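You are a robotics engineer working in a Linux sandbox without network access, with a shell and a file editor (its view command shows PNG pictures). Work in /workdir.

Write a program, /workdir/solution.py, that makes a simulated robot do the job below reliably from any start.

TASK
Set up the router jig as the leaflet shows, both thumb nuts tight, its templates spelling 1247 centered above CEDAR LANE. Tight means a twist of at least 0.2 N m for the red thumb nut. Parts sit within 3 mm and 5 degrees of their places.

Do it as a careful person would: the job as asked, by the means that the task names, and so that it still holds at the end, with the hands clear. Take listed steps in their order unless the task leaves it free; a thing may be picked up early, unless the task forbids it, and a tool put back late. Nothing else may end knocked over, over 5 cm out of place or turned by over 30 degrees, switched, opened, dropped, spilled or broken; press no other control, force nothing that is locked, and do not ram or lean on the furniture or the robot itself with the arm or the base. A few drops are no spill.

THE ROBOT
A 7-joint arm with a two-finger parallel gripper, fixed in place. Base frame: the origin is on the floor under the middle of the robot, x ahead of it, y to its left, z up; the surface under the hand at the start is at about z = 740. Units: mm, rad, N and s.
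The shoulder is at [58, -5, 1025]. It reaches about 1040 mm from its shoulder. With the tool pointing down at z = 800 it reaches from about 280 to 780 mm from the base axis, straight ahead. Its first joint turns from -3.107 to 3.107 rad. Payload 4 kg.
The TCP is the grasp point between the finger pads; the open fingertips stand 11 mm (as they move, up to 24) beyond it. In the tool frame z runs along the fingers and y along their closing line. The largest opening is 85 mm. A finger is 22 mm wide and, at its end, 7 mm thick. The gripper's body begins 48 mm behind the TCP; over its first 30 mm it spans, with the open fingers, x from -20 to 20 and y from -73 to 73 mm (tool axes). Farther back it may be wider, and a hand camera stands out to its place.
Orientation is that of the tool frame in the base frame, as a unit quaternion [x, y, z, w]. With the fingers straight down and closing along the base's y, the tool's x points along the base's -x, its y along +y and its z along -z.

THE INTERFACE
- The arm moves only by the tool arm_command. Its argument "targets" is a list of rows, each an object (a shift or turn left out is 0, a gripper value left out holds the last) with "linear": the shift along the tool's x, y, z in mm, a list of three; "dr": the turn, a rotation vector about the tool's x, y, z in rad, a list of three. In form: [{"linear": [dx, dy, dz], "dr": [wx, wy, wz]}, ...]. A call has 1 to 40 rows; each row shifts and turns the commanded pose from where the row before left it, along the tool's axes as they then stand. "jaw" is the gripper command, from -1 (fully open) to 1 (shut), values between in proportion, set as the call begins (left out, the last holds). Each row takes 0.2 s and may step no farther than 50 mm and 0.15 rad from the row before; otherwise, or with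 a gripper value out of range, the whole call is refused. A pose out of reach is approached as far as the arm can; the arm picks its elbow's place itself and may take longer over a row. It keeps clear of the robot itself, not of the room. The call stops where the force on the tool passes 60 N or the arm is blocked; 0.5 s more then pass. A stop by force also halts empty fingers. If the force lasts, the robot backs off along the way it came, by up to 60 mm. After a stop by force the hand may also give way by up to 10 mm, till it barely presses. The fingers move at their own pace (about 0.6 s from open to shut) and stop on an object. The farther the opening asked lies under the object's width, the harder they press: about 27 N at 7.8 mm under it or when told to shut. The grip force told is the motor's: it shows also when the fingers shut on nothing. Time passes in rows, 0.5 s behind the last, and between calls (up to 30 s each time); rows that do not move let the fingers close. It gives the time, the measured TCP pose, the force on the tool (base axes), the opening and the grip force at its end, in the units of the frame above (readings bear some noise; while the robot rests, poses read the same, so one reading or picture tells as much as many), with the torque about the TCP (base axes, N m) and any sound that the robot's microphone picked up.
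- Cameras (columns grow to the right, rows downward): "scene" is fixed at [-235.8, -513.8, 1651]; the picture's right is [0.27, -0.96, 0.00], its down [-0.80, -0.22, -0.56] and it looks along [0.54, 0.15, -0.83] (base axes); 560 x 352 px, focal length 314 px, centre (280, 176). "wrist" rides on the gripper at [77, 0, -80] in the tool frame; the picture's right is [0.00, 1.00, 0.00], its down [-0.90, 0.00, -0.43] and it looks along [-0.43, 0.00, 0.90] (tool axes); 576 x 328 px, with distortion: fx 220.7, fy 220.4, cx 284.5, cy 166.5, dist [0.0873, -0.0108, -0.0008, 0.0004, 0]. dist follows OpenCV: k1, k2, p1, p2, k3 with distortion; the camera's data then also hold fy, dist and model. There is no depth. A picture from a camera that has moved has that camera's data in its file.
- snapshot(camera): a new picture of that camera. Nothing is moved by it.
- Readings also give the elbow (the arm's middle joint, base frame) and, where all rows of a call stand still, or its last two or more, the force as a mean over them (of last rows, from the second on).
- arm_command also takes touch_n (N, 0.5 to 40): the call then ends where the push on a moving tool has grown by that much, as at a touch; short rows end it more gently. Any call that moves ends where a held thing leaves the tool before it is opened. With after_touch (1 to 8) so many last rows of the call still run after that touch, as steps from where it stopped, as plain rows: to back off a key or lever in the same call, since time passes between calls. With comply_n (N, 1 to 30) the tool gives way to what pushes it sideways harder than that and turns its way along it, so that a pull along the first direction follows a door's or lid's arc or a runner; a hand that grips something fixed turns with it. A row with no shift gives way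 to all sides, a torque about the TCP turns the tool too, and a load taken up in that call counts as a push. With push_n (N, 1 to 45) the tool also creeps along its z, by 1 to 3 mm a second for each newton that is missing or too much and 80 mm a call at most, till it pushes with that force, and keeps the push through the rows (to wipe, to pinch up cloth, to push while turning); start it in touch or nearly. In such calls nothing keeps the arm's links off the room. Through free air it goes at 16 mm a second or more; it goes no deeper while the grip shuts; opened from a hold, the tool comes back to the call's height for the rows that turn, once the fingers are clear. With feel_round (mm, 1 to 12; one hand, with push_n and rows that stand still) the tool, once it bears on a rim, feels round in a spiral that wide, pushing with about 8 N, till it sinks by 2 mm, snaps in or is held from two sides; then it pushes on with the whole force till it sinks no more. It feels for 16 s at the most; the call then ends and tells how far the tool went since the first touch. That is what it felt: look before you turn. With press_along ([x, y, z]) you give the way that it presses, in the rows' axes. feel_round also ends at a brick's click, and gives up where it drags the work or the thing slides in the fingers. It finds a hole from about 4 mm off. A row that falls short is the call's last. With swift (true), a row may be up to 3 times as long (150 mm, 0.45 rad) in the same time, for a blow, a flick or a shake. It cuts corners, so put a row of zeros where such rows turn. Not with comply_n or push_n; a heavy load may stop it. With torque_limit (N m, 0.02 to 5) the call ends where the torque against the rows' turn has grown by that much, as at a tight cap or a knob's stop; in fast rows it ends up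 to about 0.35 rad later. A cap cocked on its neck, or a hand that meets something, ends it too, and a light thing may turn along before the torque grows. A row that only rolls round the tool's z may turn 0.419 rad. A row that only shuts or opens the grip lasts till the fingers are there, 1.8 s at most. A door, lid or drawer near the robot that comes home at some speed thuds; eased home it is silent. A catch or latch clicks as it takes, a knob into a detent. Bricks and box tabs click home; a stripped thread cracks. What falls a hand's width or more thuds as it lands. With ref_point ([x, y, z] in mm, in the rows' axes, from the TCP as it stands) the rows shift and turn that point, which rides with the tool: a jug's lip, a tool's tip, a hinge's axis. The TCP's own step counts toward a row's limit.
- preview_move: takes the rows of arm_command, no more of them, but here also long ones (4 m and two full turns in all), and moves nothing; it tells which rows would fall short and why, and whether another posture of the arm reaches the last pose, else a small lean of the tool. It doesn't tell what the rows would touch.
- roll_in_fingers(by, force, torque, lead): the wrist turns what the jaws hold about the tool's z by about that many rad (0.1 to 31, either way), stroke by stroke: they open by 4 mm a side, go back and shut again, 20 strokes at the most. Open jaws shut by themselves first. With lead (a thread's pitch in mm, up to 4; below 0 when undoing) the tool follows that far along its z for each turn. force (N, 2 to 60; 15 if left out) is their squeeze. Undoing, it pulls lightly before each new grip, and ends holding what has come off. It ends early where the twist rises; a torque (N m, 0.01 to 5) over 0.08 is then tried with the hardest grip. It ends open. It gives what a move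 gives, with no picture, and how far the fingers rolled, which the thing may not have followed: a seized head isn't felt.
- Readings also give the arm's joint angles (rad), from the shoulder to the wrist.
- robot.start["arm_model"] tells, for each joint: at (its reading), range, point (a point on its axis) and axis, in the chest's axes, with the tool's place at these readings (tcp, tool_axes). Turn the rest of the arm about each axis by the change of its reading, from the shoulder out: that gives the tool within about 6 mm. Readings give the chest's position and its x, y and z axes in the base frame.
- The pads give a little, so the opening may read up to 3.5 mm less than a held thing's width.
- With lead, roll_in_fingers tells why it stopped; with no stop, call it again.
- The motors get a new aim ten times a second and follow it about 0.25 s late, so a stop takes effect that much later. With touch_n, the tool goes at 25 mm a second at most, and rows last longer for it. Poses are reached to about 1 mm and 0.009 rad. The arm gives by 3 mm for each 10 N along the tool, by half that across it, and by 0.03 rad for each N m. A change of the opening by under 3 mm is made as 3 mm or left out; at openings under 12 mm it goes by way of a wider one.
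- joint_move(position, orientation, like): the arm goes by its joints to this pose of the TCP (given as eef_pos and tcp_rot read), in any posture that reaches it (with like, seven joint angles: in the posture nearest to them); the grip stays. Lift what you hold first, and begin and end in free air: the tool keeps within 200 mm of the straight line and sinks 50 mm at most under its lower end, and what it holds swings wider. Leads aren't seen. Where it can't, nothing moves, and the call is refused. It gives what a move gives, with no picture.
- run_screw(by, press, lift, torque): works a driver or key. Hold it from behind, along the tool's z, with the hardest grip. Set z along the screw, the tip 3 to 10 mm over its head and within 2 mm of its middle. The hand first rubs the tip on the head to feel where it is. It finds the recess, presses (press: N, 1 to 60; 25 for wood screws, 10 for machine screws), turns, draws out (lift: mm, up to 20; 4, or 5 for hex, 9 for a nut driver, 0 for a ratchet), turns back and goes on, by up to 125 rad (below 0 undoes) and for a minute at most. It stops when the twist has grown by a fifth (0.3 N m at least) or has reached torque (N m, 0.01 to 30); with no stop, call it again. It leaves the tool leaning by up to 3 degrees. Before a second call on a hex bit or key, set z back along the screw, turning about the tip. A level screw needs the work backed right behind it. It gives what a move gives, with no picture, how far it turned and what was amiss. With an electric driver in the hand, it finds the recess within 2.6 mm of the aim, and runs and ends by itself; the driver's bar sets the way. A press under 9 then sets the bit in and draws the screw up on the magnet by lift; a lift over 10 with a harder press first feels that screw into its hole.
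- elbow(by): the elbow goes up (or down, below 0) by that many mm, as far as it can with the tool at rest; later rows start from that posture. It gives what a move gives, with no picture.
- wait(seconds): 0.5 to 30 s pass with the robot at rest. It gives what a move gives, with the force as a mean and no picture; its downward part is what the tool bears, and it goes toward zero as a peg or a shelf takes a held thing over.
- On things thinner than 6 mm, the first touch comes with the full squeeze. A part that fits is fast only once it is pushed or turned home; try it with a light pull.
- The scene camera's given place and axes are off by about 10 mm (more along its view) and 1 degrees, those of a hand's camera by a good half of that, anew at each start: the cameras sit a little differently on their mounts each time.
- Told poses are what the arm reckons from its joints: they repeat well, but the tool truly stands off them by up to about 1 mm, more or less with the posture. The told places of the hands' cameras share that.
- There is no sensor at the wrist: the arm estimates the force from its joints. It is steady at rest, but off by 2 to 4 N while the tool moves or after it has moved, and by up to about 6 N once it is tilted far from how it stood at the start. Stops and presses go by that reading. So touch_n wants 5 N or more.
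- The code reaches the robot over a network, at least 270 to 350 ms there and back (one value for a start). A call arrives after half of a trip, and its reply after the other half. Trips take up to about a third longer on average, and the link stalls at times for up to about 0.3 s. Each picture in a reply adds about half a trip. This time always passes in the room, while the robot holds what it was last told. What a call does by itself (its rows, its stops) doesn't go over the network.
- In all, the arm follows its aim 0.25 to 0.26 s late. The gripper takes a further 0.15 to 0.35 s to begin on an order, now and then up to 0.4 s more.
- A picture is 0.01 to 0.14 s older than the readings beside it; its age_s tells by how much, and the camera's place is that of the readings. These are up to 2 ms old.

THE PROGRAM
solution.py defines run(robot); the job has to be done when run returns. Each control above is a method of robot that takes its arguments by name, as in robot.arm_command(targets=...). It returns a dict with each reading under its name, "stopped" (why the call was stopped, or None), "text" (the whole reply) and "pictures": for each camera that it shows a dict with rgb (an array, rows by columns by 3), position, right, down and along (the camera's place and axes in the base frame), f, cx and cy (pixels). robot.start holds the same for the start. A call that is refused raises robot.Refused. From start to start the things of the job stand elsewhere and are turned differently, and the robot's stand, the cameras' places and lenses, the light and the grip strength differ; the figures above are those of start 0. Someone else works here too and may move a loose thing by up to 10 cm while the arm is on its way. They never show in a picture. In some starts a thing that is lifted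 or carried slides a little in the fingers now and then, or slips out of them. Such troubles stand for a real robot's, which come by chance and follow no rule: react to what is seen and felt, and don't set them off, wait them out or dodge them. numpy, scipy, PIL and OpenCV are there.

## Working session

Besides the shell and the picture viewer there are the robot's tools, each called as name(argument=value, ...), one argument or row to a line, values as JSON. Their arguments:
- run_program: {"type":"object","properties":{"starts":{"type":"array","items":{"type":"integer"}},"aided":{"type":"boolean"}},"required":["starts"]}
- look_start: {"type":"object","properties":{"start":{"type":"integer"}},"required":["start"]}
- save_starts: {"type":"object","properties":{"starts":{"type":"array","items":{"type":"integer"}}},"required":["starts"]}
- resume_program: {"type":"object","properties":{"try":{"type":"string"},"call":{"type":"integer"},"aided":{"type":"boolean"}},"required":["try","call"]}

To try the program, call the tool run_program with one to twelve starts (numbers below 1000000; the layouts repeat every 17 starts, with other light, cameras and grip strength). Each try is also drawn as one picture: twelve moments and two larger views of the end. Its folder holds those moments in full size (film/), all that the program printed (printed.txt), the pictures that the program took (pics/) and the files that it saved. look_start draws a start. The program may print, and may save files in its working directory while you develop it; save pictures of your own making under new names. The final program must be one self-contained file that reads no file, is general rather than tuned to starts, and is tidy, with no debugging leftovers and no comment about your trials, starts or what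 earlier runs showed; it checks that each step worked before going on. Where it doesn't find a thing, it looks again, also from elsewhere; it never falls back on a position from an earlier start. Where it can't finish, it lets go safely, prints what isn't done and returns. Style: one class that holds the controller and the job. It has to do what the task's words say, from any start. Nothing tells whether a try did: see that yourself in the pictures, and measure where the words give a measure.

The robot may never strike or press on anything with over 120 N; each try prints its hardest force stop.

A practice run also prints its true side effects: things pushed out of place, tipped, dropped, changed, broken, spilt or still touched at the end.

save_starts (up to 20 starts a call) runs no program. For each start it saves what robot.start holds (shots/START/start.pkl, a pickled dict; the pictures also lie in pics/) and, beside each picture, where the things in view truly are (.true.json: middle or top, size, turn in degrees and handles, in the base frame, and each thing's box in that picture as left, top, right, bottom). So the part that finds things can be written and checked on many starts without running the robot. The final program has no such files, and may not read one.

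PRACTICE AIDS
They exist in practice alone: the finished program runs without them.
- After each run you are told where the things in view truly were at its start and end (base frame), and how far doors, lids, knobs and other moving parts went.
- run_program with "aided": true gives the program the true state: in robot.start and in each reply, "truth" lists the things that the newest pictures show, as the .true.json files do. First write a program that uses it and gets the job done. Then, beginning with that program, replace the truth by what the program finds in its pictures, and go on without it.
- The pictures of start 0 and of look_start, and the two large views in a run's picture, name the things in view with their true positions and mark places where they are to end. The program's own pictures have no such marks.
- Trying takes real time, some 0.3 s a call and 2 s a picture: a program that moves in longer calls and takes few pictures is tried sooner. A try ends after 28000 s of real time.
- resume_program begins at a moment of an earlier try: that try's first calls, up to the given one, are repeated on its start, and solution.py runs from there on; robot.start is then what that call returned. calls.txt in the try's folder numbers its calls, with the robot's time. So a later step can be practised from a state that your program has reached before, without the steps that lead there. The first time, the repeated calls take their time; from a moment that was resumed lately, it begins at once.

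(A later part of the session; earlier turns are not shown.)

View /workdir/v/scene0.png

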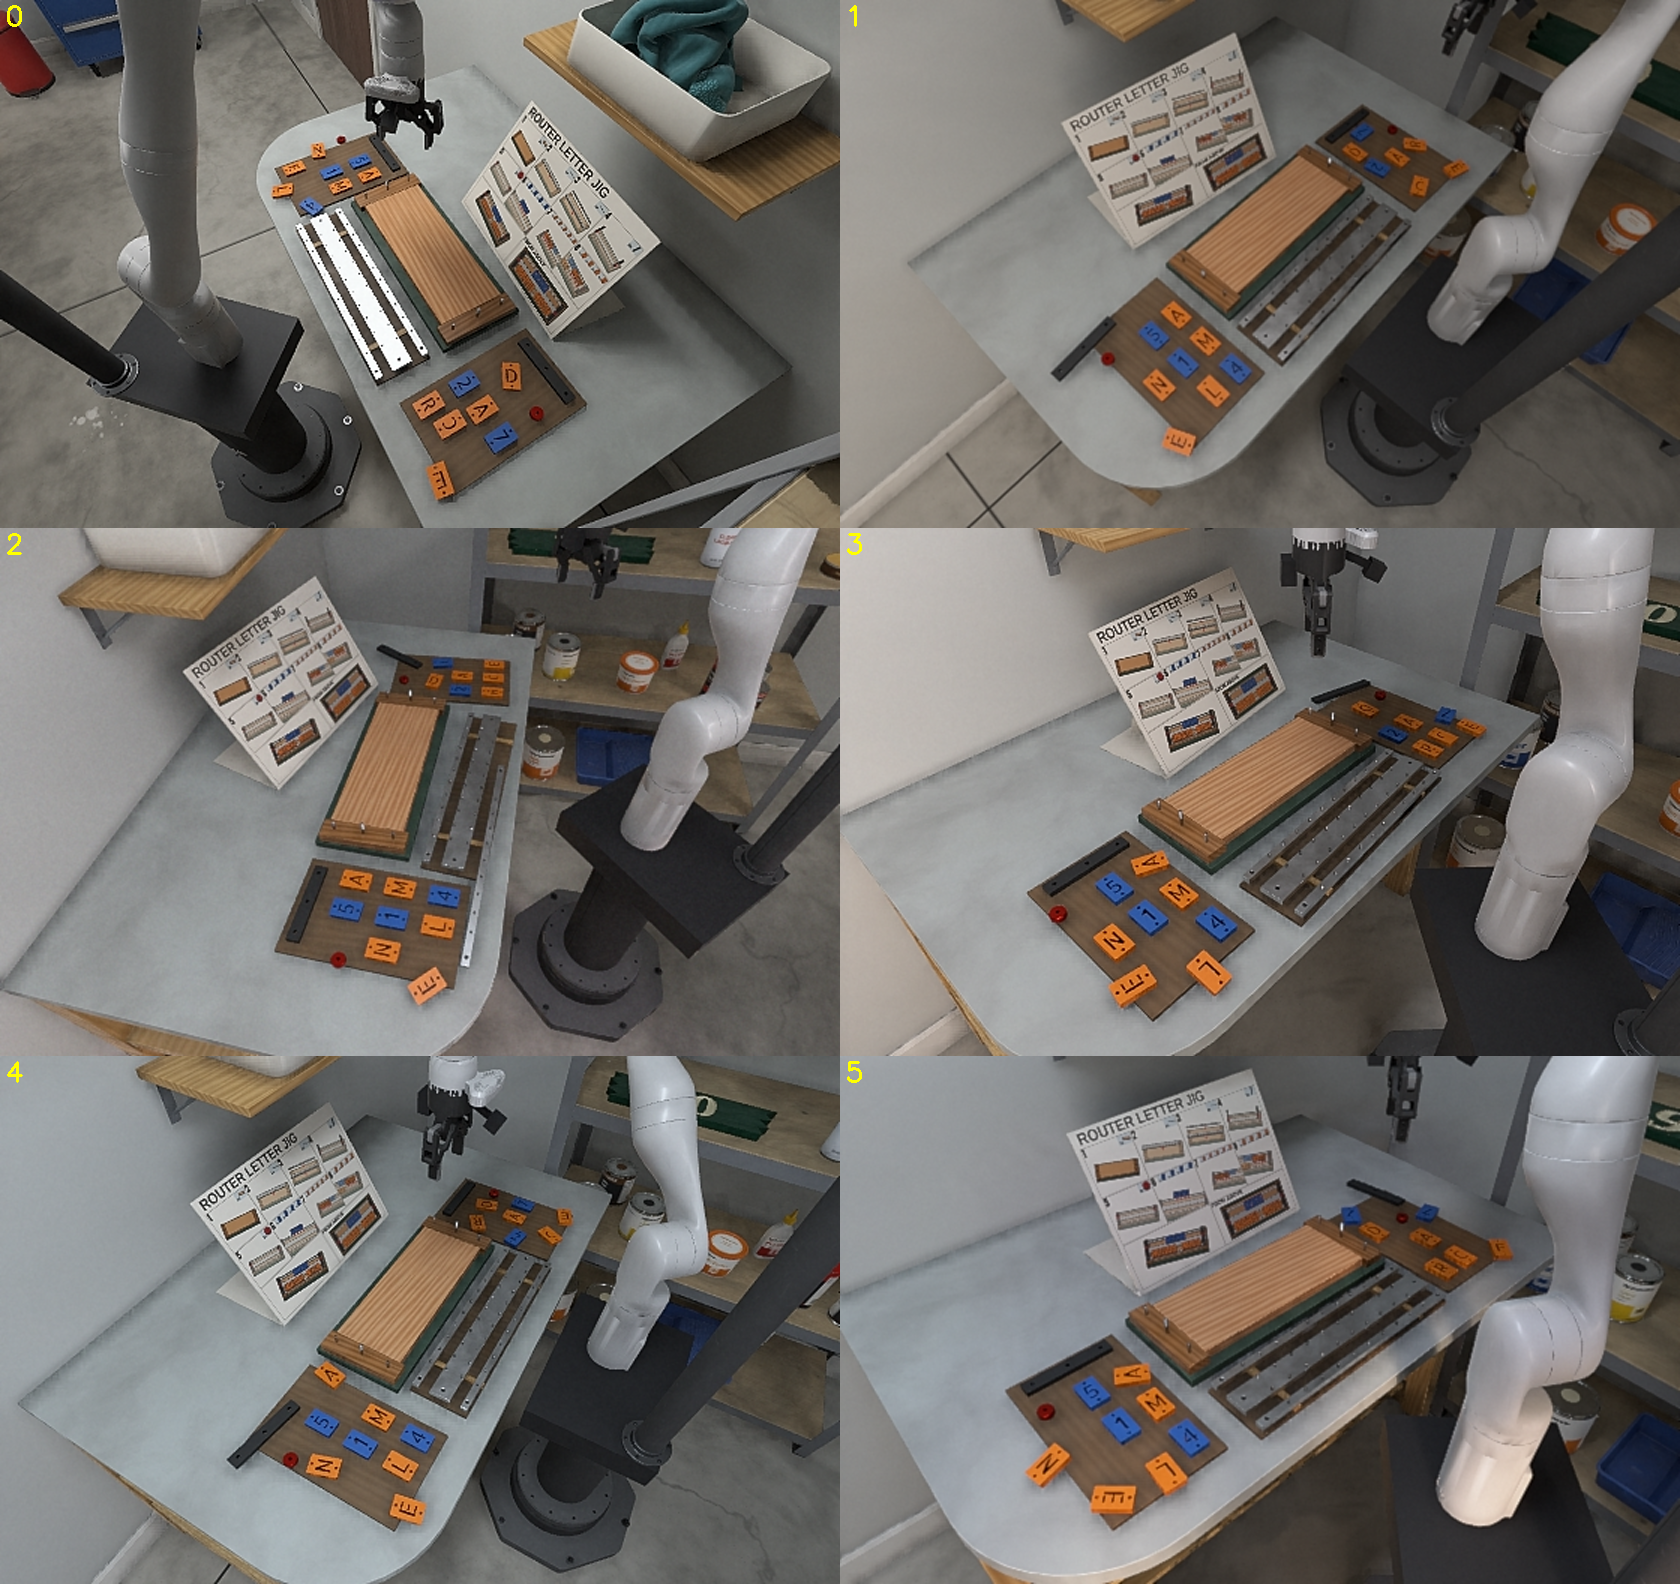

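View /workdir/v/wrist0.png

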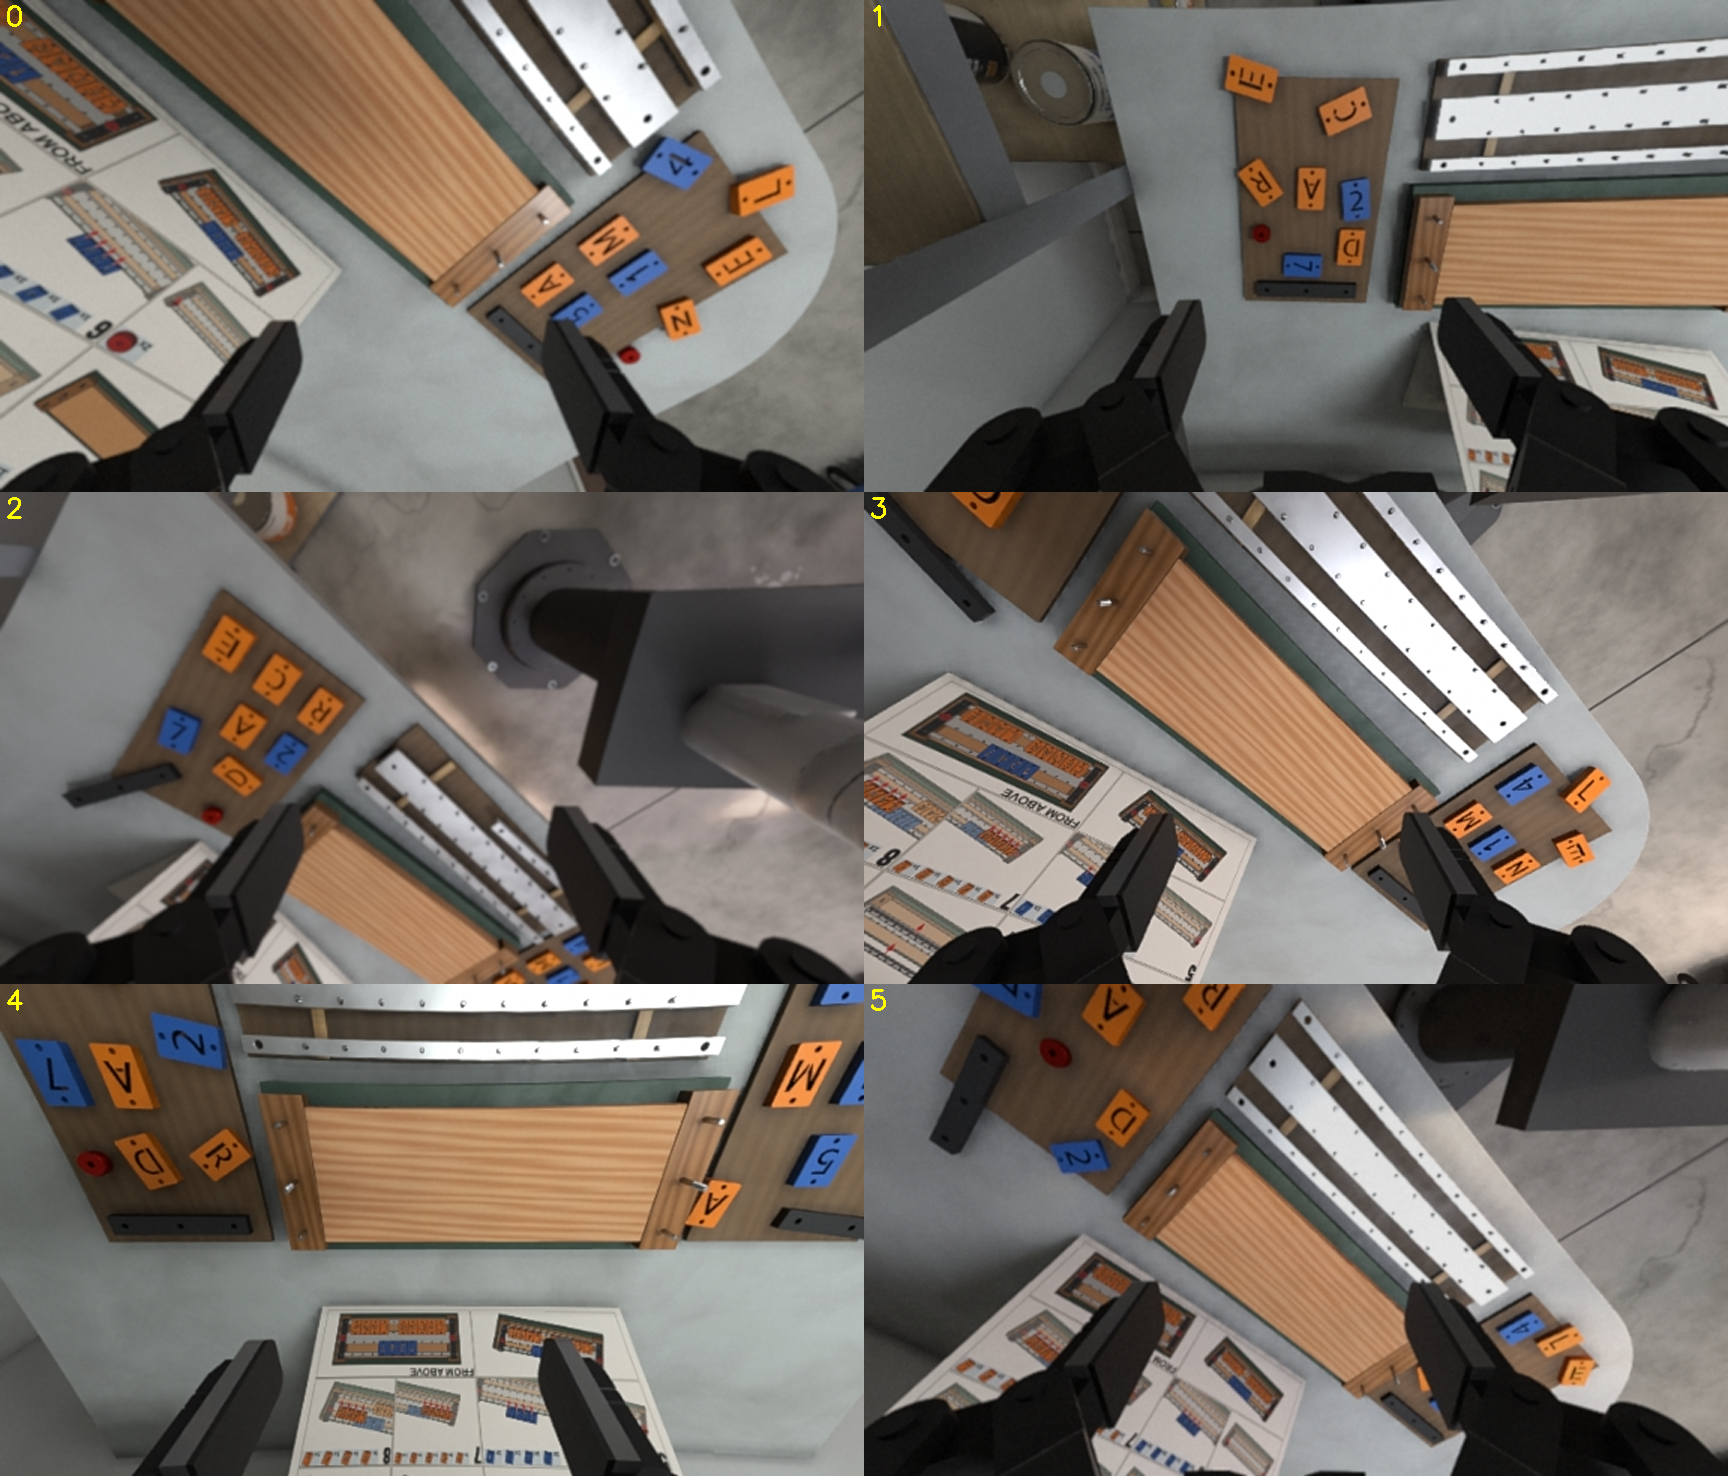

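View /workdir/v/scene1.png

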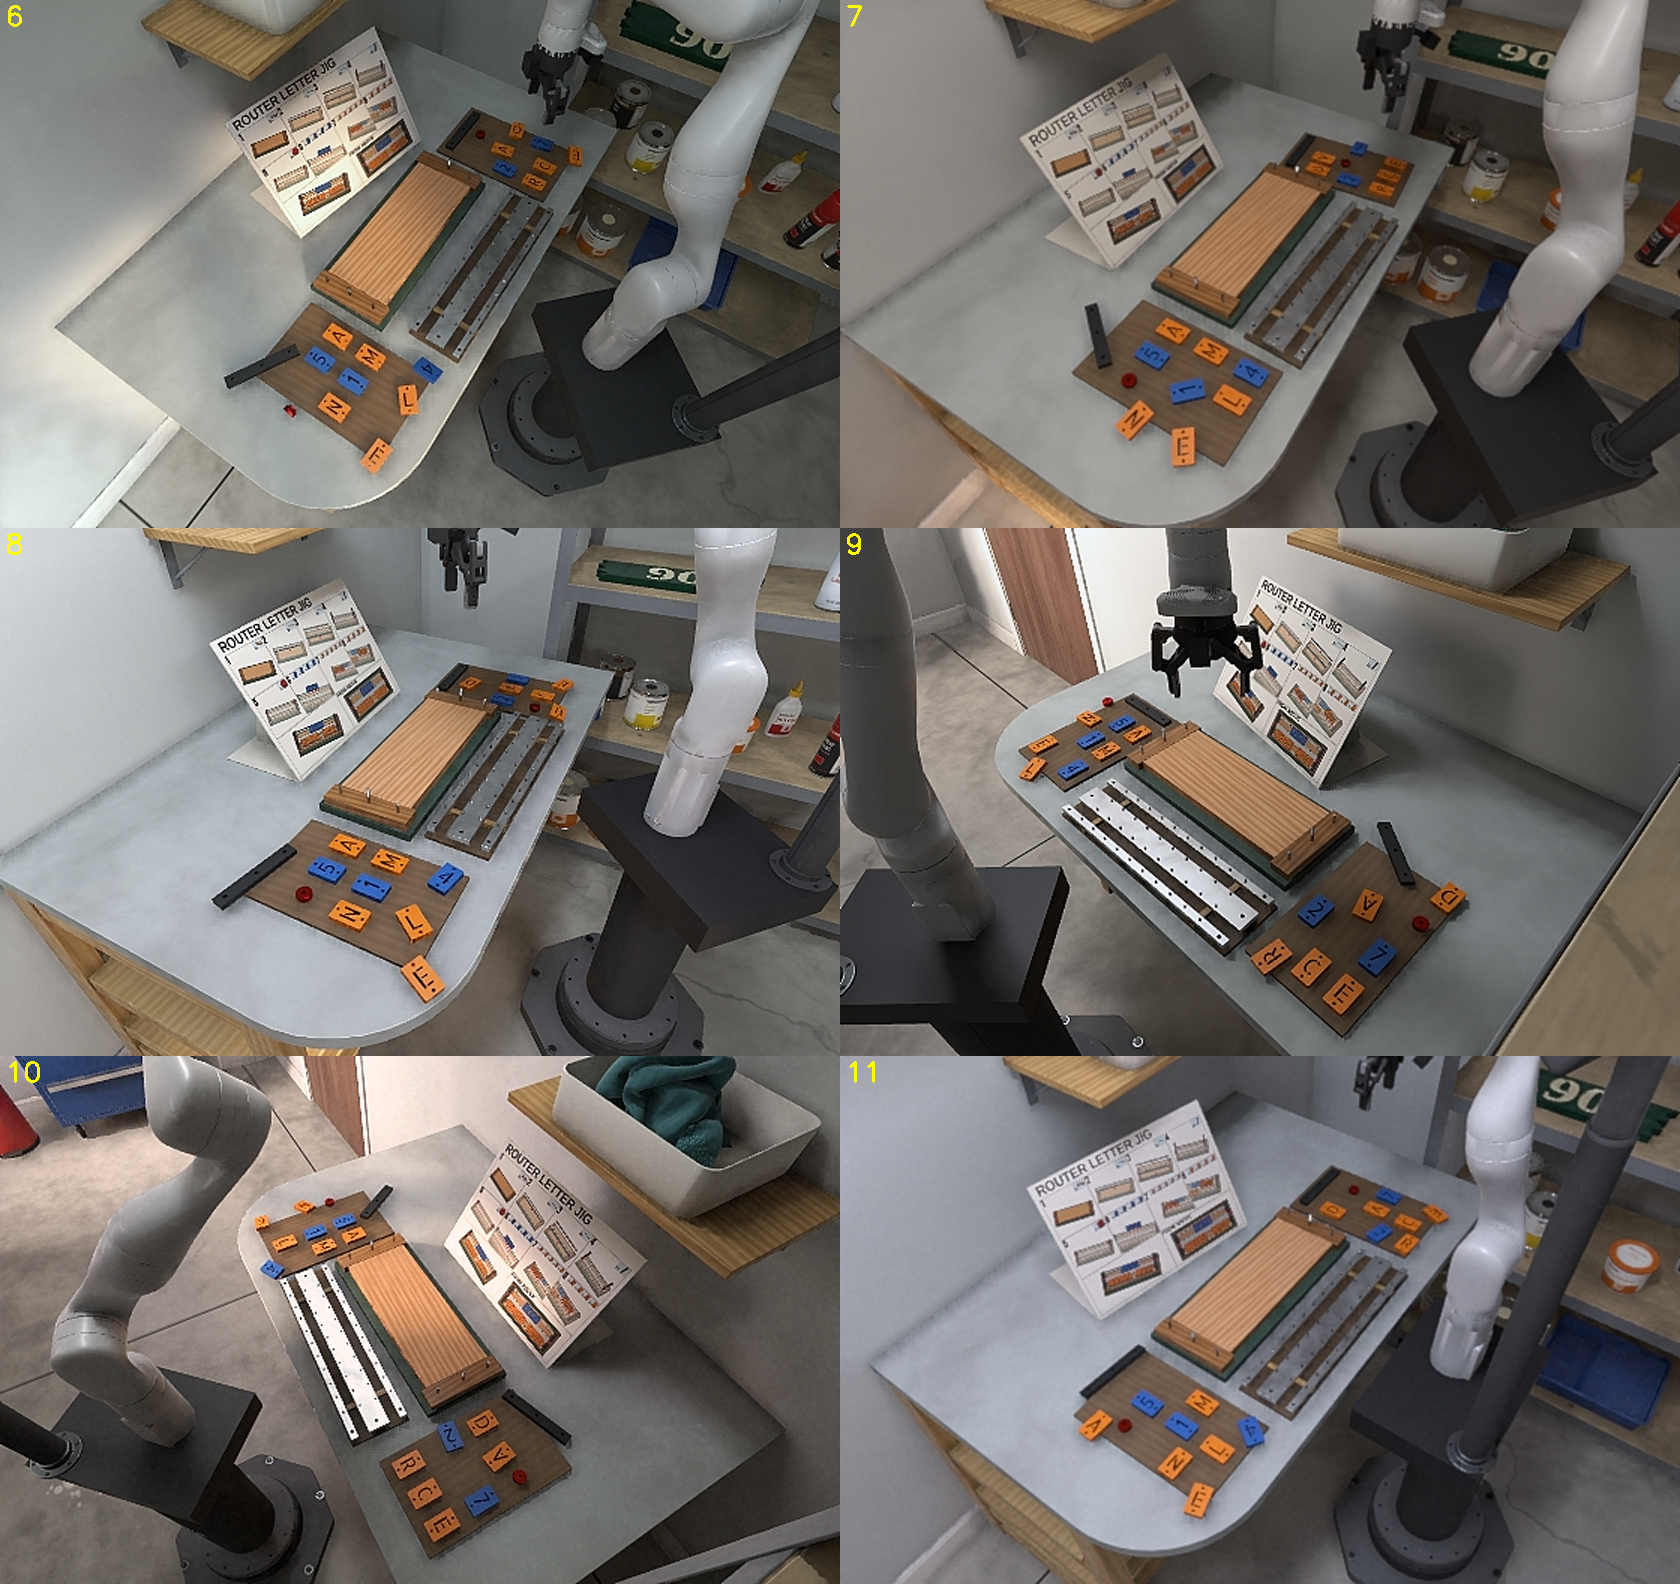

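View /workdir/v/scene2.png

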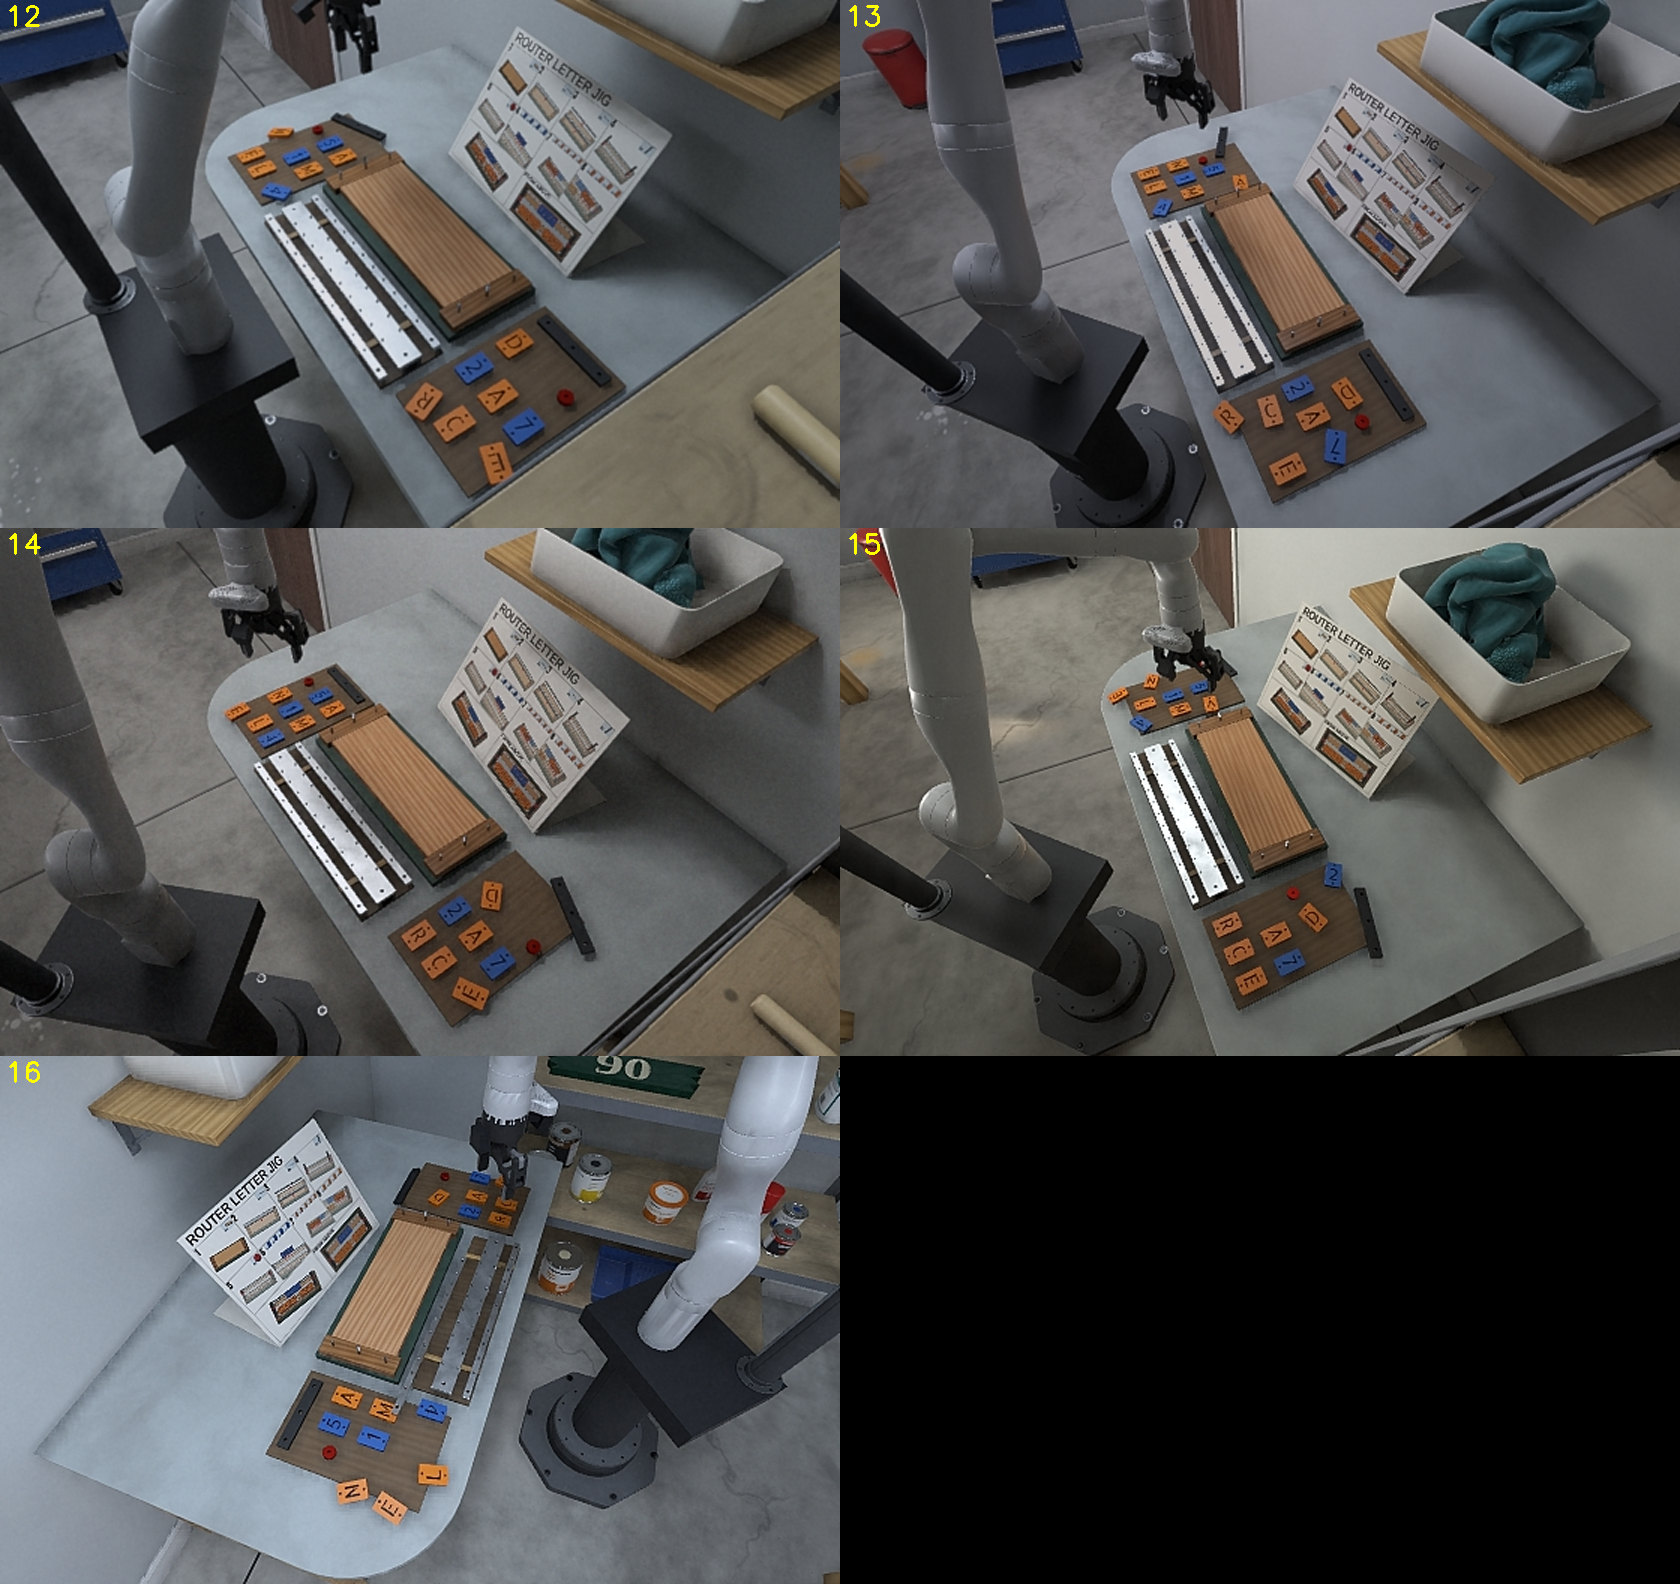

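```bash
cd /workdir; python3 -c "
import pickle,json,numpy as np
for s in range(17):
    t=json.load(open(f'shots/{s}/pics/000_scene.true.json'))['things']
    b=[x for x in t if 'bed' in x['name']][0]
    a=np.radians(b['yaw']); R=np.array([[np.cos(a),np.sin(a)],[-np.sin(a),np.cos(a)]])
    out=[]
    for x in t:
        if x is b: continue
        p=R@(np.array(x['centre'][:2])-b['centre'][:2])
        n=x['name'].replace(' template','').replace('letter ','').replace('number ','').replace(' pin rail','').replace('clamp ','')
        out.append('%s(%d,%d,%d%s)'%(n,round(p[0]),round(p[1]),(x['yaw']-b['yaw']+180)%360-180,',t%d z%d'%(x['tilt'],x['centre'][2]) if x['tilt'] or x['centre'][2] not in (753,764) else ''))
    print(s,' '.join(out))
"
```

```text
0 narrow(1,-235,0) wide(1,-185,0) narrow(0,-133,0) bar(-354,63,-90) bar(362,64,-88) one(-355,-93,0) two(308,-94,2) four(-267,-185,-70) seven(428,-90,2) c(361,-159,-179) e(-414,-175,0) d(340,-5,57) a(-294,-10,0) r(310,-176,2) l(-356,-229,-24,t12 z751)
1 narrow(-4,-225,0) wide(-5,-174,0) narrow(-5,-123,0) bar(-463,71,-87,t5 z752) bar(366,63,-92) one(-355,-93,0) two(300,-77,-173) four(-295,-175,0) seven(371,21,86) c(321,-184,-68) e(-459,-194,24,t13 z751) d(303,-8,-2) a(-295,-10,0) r(425,-102,33) l(-355,-175,0)
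2 narrow(-192,-237,179,t4 z763) wide(-16,-192,-3) narrow(-13,-141,-3) bar(-355,62,-90) bar(419,82,-27) one(-355,-93,0) two(299,-110,4) four(-295,-175,0) seven(409,-43,-165) c(365,-187,4) e(-456,-177,45,t13 z752) d(324,-37,-96) a(-295,-11,0) r(305,-191,4) l(-355,-175,0)
3 narrow(16,-242,3) wide(13,-192,3) narrow(11,-141,3) bar(-354,63,-90) bar(371,98,-110,t11 z752) one(-355,-93,0) two(296,-93,0) four(-295,-175,0) seven(435,-138,104) c(355,-175,0) e(-438,-167,80) d(337,6,176) a(-285,-11,68) r(296,-175,0) l(-356,-226,-176,t14 z752)
4 narrow(14,-225,-1) wide(14,-174,-1) narrow(15,-123,-1) bar(-421,67,-98) bar(355,63,-90) one(-355,-93,0) two(286,-125,-99) four(-295,-175,0) seven(415,-93,0) c(336,-196,-26) e(-412,-223,15,t15 z753) d(364,-12,16) a(-264,37,-10) r(288,-21,123) l(-355,-175,0)
5 narrow(9,-227,1) wide(8,-175,1) narrow(8,-124,1) bar(-356,63,-90) bar(416,93,179,t6 z753) one(-356,-93,0) two(305,62,142) four(-296,-175,0) seven(433,-39,107) c(355,-175,0) e(-428,-189,-132) d(294,-10,0) a(-290,-20,61) r(294,-175,0) l(-354,-202,177)
6 narrow(23,-260,-1) wide(24,-209,-1) narrow(25,-158,-1) bar(-421,63,61) bar(361,46,-90) one(-349,-110,0) two(301,-110,0) four(-249,-222,175,t20 z751) seven(431,-153,9) c(361,-192,0) e(-438,-229,-94) d(437,-76,-77) a(-289,-28,0) r(301,-192,0) l(-320,-222,-50)
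7 narrow(-13,-243,-2) wide(-11,-192,-2) narrow(-8,-140,-2) bar(-369,103,-37,t6 z752) bar(345,58,-86) one(-379,-103,45) two(296,-102,4) four(-295,-175,0) seven(435,-70,-86) c(361,-180,4) e(-457,-153,-55,t12 z751) d(290,-18,4) a(-295,-11,0) r(301,-183,4) l(-355,-175,0)
8 narrow(16,-228,-1) wide(17,-177,-1) narrow(18,-126,-1) bar(-414,85,80) bar(355,83,-89) one(-355,-93,0) two(297,-74,1) four(-286,-189,-102) seven(417,-72,1) c(359,-155,1) e(-457,-233,-23,t11 z750) d(337,29,76) a(-296,-10,0) r(300,-209,98,t17 z751) l(-384,-183,-35)
9 narrow(20,-243,1) wide(18,-192,1) narrow(17,-141,1) bar(-355,62,-90) bar(314,99,-130,t7 z752) one(-355,-93,0) two(296,-93,0) four(-295,-175,0) seven(414,-93,0) c(355,-175,0) e(-415,-175,0) d(434,75,176) a(-295,-11,0) r(301,-204,172) l(-360,-231,19,t11 z751)
10 narrow(-16,-232,-2) wide(-13,-180,-2) narrow(-11,-130,-2) bar(-385,99,35,t6 z752) bar(334,91,-69,t12 z753) one(-355,-93,0) two(286,-79,-99) four(-291,-233,-65,t12 z750) seven(414,-93,0) c(355,-175,0) e(-457,-202,-101,t13 z751) d(295,-11,0) a(-296,-10,0) r(294,-175,0) l(-355,-175,0)
11 narrow(0,-235,0) wide(0,-184,0) narrow(0,-133,0) bar(-336,95,83,t19 z751) bar(361,71,-89) one(-355,-93,0) two(297,-131,-103) four(-291,-202,145) seven(422,-85,1) c(363,-167,1) e(-449,-209,-73) d(301,-3,1) a(-445,35,-93) r(300,-198,-94) l(-355,-175,0)
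12 narrow(14,-225,0) wide(14,-175,0) narrow(14,-123,0) bar(-379,77,-69) bar(355,63,-90) one(-355,-93,0) two(295,-93,0) four(-271,-179,-54) seven(415,-93,0) c(355,-175,0) e(-415,-175,0) d(295,-10,0) a(-295,-10,0) r(300,-192,-159) l(-355,-175,0)
13 narrow(12,-230,2) wide(11,-179,2) narrow(9,-128,2) bar(-462,57,-116,t5 z752) bar(354,63,-90) one(-355,-93,0) two(295,-93,0) four(-275,-180,52) seven(417,-83,-124) c(313,-159,81) e(-415,-175,0) d(343,-15,-84) a(-276,35,75) r(288,-232,110,t13 z750) l(-355,-175,0)
14 narrow(-16,-235,1) wide(-17,-184,1) narrow(-18,-134,1) bar(-355,64,-90) bar(425,78,68) one(-356,-93,0) two(295,-93,0) four(-295,-175,0) seven(415,-93,0) c(354,-175,0) e(-425,-202,6) d(312,-19,-136) a(-295,-9,0) r(295,-175,0) l(-356,-175,0)
15 narrow(18,-234,2) wide(16,-183,2) narrow(15,-132,2) bar(-453,91,-76) bar(412,88,71,t12 z753) one(-368,-83,2) two(293,73,56) four(-301,-196,-59) seven(421,-96,1) c(363,-180,1) e(-431,-227,-169,t11 z750) d(361,-13,111) a(-293,4,81) r(304,-181,1) l(-365,-165,2)
16 narrow(0,-235,0) wide(0,-184,0) narrow(-79,-119,-1,t7 z762) bar(-355,64,-90) bar(342,103,-90,t20 z749) one(-355,-93,0) two(298,-90,-2) four(-263,-180,-179) seven(435,-78,-3) c(356,-173,-2) e(-461,-170,-13,t14 z750) d(320,4,71) a(-295,-9,0) r(296,-172,-2) l(-380,-222,18,t14 z753)
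```

```bash
cd /workdir; cat > geo.py <<'E'
import pickle,json,numpy as np,cv2
def ray(p,uv):
    uv=np.atleast_2d(np.array(uv,float))
    if 'dist' in p:
        K=np.array([[p['f'],0,p['cx']],[0,p['fy'],p['cy']],[0,0,1]])
        n=cv2.undistortPoints(uv[:,None],K,np.array(p['dist']))[:,0]
    else: n=(uv-[p['cx'],p['cy']])/p['f']
    return n[:,:1]*np.array(p['right'])+n[:,1:]*np.array(p['down'])+np.array(p['along'])
def onz(p,uv,z):
    r=ray(p,uv); o=np.array(p['position']); return o+r*((z-o[2])/r[:,2:])
def tri(ps,uvs):
    A=np.zeros((3,3));b=np.zeros(3)
    for p,uv in zip(ps,uvs):
        r=ray(p,uv)[0]; r/=np.linalg.norm(r); M=np.eye(3)-np.outer(r,r); A+=M;b+=M@np.array(p['position'])
    return np.linalg.solve(A,b)
E
python3 -c "
from geo import *
L=lambda s:pickle.load(open(f'shots/{s}/start.pkl','rb'))['pictures']['scene']
p1=L(1);p4=L(4);p11=L(11)
f=lambda x,y,ox,oy:((x-ox)/1.5,(y-oy)/1.5)
print(onz(p1,[f(1132,247,840,0),f(1282,163,840,0)],740))
p12=dict(L(12)); p12['position']=p12['position']+[0,100,0]
print(tri([p1,p12],[f(1062,122,840,0),f(518,27,0,0)]), tri([p1,p12],[f(1233,33,840,0),f(672,133,0,0)]))
print(onz(p12,[f(450,155,0,0),f(565,278,0,0)],740))
"
```

```text
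[[ 713.43105593  315.30503016  740.        ]
 [ 632.72957541 -102.8859614   740.        ]]
[881.73834227 286.66811299 972.44044443] [ 829.81674661 -147.74767563  980.65609355]
[[ 685.10543778  251.71288277  740.        ]
 [ 645.74621603 -153.37754458  740.        ]]
```

```bash
cd /workdir; cat > solution.py <<'E'
import numpy as np, os, pickle, time
from scipy.spatial.transform import Rotation as Rot
class C:
    def __init__(s,robot):
        s.r=robot; s.last=robot.start
    def pose(s):
        return np.array(s.last['eef_pos']),Rot.from_quat(s.last['tcp_rot']).as_matrix()
    def rows(s,p1,R1,step=45,rstep=0.14):
        p0,R0=s.pose()
        rv=Rot.from_matrix(R0.T@R1).as_rotvec()
        n=int(max(1,np.ceil(np.linalg.norm(p1-p0)/step),np.ceil(np.linalg.norm(rv)/rstep)))
        out=[];R=R0
        for i in range(n):
            out.append({'linear':list(R.T@(p1-p0)/n),'dr':list(rv/n)})
            R=R@Rot.from_rotvec(rv/n).as_matrix()
        return out
    def go(s,p,R,**k):
        s.last=s.r.arm_command(targets=s.rows(np.array(p,float),R),**k); return s.last
def camR(along,down):
    a=np.array(along,float);a/=np.linalg.norm(a);d=np.array(down,float);d-=a*(d@a);d/=np.linalg.norm(d);r=np.cross(d,a)
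    T=np.array([[0,1,0],[-0.902,0,-0.431],[-0.431,0,0.902]]).T
    return Rot.from_matrix(np.array([r,d,a]).T@T.T).as_matrix()
def run(robot):
    print(os.getcwd(),os.listdir('.'),os.path.exists('/workdir/geo.py'),__file__)
    c=C(robot)
    n=np.array([-0.78,0.1,0.6]);n/=np.linalg.norm(n)
    R=camR(-n,[0,0,1])
    cen=np.array([765,70,860.])
    rt=np.cross(n,[0,0,1]);rt/=np.linalg.norm(rt);up=np.cross(rt,n)
    t=time.time()
    for d,a,b in [(300,0,0),(200,-100,50),(200,100,50),(200,100,-30),(200,-100,-30)]:
        cam=cen+n*d+rt*a+up*b
        r=c.go(cam-R@[77,0,-80],R)
        print(r['text'],list(r['pictures']),time.time()-t)
        r=robot.snapshot(camera='wrist')
        print(r['text'],list(r['pictures']),time.time()-t)
E
```

```text
(no output)
```

run_program(
  starts=[1],
  aided=true,
)

```text
start 1: the program ran to its end; ended at 15 s after 10 calls; force stops 0; side effects: none; picture: runs/003_start1/film.png
truly, at the start (base frame, mm): router jig bed middle [483.0, 78.0, 775.0], turned -90.0 degrees; narrow pin rail middle [258.0, 82.0, 764.0], turned -90.0 degrees; wide pin rail middle [309.0, 83.0, 764.0], turned -90.0 degrees; narrow pin rail middle [360.0, 83.0, 764.0], turned -90.0 degrees; clamp bar middle [554.0, 541.0, 752.0], turned -177.0 degrees; clamp bar middle [546.0, -288.0, 753.0], turned 178.0 degrees; number one template middle [390.0, 433.0, 753.0], turned -90.0 degrees; number two template middle [406.0, -222.0, 753.0], turned 97.0 degrees; number four template middle [308.0, 373.0, 753.0], turned -90.0 degrees; number seven template middle [504.0, -293.0, 753.0], turned -4.0 degrees; letter c template middle [299.0, -243.0, 753.0], turned -158.0 degrees; letter e template middle [289.0, 537.0, 751.0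], turned -66.0 degrees; letter d template middle [475.0, -225.0, 753.0], turned -92.0 degrees; letter a template middle [473.0, 373.0, 753.0], turned -90.0 degrees; letter r template middle [381.0, -347.0, 753.0], turned -57.0 degrees; letter l template middle [308.0, 433.0, 753.0], turned -90.0 degrees
truly, at the end (base frame, mm): router jig bed middle [483.0, 78.0, 775.0], turned -90.0 degrees; narrow pin rail middle [258.0, 82.0, 764.0], turned -90.0 degrees; wide pin rail middle [309.0, 83.0, 764.0], turned -90.0 degrees; narrow pin rail middle [360.0, 83.0, 764.0], turned -90.0 degrees; clamp bar middle [554.0, 541.0, 752.0], turned -177.0 degrees; clamp bar middle [546.0, -288.0, 753.0], turned 178.0 degrees; number one template middle [390.0, 433.0, 753.0], turned -90.0 degrees; number two template middle [406.0, -222.0, 753.0], turned 97.0 degrees; number four template middle [308.0, 373.0, 753.0], turned -90.0 degrees; number seven template middle [504.0, -293.0, 753.0], turned -4.0 degrees; letter e template middle [289.0, 537.0, 751.0], turned -66.0 degrees; letter d template middle [475.0, -225.0, 753.0], turned -92.0 degrees; letter a template middle [473.0, 373.0, 753.0], turned -90.0 degrees; letter l template middle [308.0, 433.0, 753.0], turned -90.0 degrees; letter a template middle [390.0, -282.0, 753.0], turned -92.0 degrees; letter n template middle [390.0, 493.0, 753.0], turned -90.0 degrees
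/workdir/runs/003_start1 ['.link', 'solution.py', 'printed.txt', 'pics'] True solution.py
time_s: 4.3
eef_pos: [632.3, 85.8, 1005.4]
tcp_rot: [0.062, 0.97, -0.014, 0.234]
contact_force: [0.3, 0.1, 1.6]
torque: [-0.02, 0.3, -0.29]
width: 85.3
finger_force: 0.1
joint angles: [0.86, 0.506, 0.956, 1.641, -0.475, 0.752, -3.058]
elbow: [202.0, 152.9, 1390.0]
joints allow a turn about the tool's z of: [0.524, -6.283]
chest position: [-0.2, -0.0, 1024.9]
chest axes: [[1.0, 0.0, 0.0], [0.0, 1.0, 0.0], [0.0, 0.0, 1.0]] [] 1.677286148071289
taken ['wrist'] 2.506500720977783
time_s: 7.2
eef_pos: [728.6, -24.3, 986.3]
tcp_rot: [0.063, 0.97, -0.015, 0.234]
contact_force: [-0.8, 1.1, 1.1]
torque: [-0.17, -0.1, -0.17]
width: 85.3
finger_force: 0.1
joint angles: [0.468, 0.709, 0.901, 1.365, -0.737, 0.883, -2.742]
elbow: [311.0, 117.9, 1340.8]
joints allow a turn about the tool's z of: [0.524, -6.283]
chest position: [-0.2, -0.0, 1024.9]
chest axes: [[1.0, 0.0, 0.0], [0.0, 1.0, 0.0], [0.0, 0.0, 1.0]] [] 3.6096858978271484
taken ['wrist'] 4.539099454879761
time_s: 10.4
eef_pos: [754.2, 170.2, 983.3]
tcp_rot: [0.063, 0.97, -0.014, 0.233]
contact_force: [0.2, 0.0, 1.4]
torque: [0.08, 0.27, -0.24]
width: 85.3
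finger_force: 0.0
joint angles: [0.817, 0.963, 1.246, 1.121, -0.932, 1.114, -3.056]
elbow: [306.0, 247.9, 1260.2]
joints allow a turn about the tool's z of: [0.0, -6.283]
chest position: [-0.2, -0.0, 1024.9]
chest axes: [[1.0, 0.0, 0.0], [0.0, 1.0, 0.0], [0.0, 0.0, 1.0]] [] 5.606441974639893
taken ['wrist'] 6.379688262939453
time_s: 12.3
eef_pos: [706.4, 177.6, 921.4]
tcp_rot: [0.062, 0.969, -0.016, 0.237]
contact_force: [0.2, 0.8, 2.0]
torque: [-0.11, 0.28, -0.14]
width: 85.3
finger_force: 0.2
joint angles: [0.955, 0.955, 1.211, 1.421, -0.983, 0.899, -2.95]
elbow: [268.0, 277.0, 1263.0]
joints allow a turn about the tool's z of: [0.175, -6.283]
chest position: [-0.2, -0.0, 1024.9]
chest axes: [[1.0, 0.0, 0.0], [0.0, 1.0, 0.0], [0.0, 0.0, 1.0]] [] 6.970277547836304
taken ['wrist'] 7.854238271713257
time_s: 14.7
eef_pos: [681.1, -19.5, 922.1]
tcp_rot: [0.059, 0.971, -0.015, 0.23]
contact_force: [1.0, 0.2, 0.8]
torque: [-0.04, 0.2, -0.19]
width: 85.3
finger_force: 0.1
joint angles: [0.63, 0.787, 1.108, 1.642, -1.065, 0.813, -2.436]
elbow: [309.0, 171.0, 1317.9]
joints allow a turn about the tool's z of: [0.698, -6.283]
chest position: [-0.2, -0.0, 1024.9]
chest axes: [[1.0, 0.0, 0.0], [0.0, 1.0, 0.0], [0.0, 0.0, 1.0]] [] 8.667847633361816
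taken ['wrist'] 9.324299812316895
```

```bash
cd /workdir; ls -R runs/003_start1; cat runs/003_start1/calls.txt; cat runs/003_start1/pics/*1_wrist.json; python3 -c "
import cv2,glob,numpy as np
fs=sorted(glob.glob('runs/003_start1/pics/*wrist.png'));print(fs)
ims=[cv2.resize(cv2.imread(f)[::-1,::-1],None,fx=2.5,fy=2.5,interpolation=cv2.INTER_CUBIC) for f in fs[-5:]]
cv2.imwrite('v/a.png',ims[0]);cv2.imwrite('v/b.png',np.vstack(ims[1:3]));cv2.imwrite('v/c.png',np.vstack(ims[3:5]))"
```

```text
runs/003_start1:
calls.txt
film
film.png
pics
printed.txt
solution.py

runs/003_start1/film:
00_0s.png
01_0s.png
02_7s.png
03_7s.png
04_7s.png
05_7s.png
06_12s.png
07_12s.png
08_12s.png
09_12s.png
10_15s.png
11_15s.png

runs/003_start1/pics:
000_scene.json
000_scene.png
000_wrist.json
000_wrist.png
002_wrist.json
002_wrist.png
005_wrist.json
005_wrist.png
007_wrist.json
007_wrist.png
010_wrist.json
010_wrist.png
012_wrist.json
012_wrist.png
1 4.3 s arm_command
2 4.6 s snapshot
3 7.2 s arm_command
4 7.6 s snapshot
5 10.4 s arm_command
6 10.9 s snapshot
7 12.3 s arm_command
8 12.7 s snapshot
9 14.7 s arm_command
10 15.1 s snapshot
['runs/003_start1/pics/000_wrist.png', 'runs/003_start1/pics/002_wrist.png', 'runs/003_start1/pics/005_wrist.png', 'runs/003_start1/pics/007_wrist.png', 'runs/003_start1/pics/010_wrist.png', 'runs/003_start1/pics/012_wrist.png']cat: 'runs/003_start1/pics/*1_wrist.json': No such file or directory
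```

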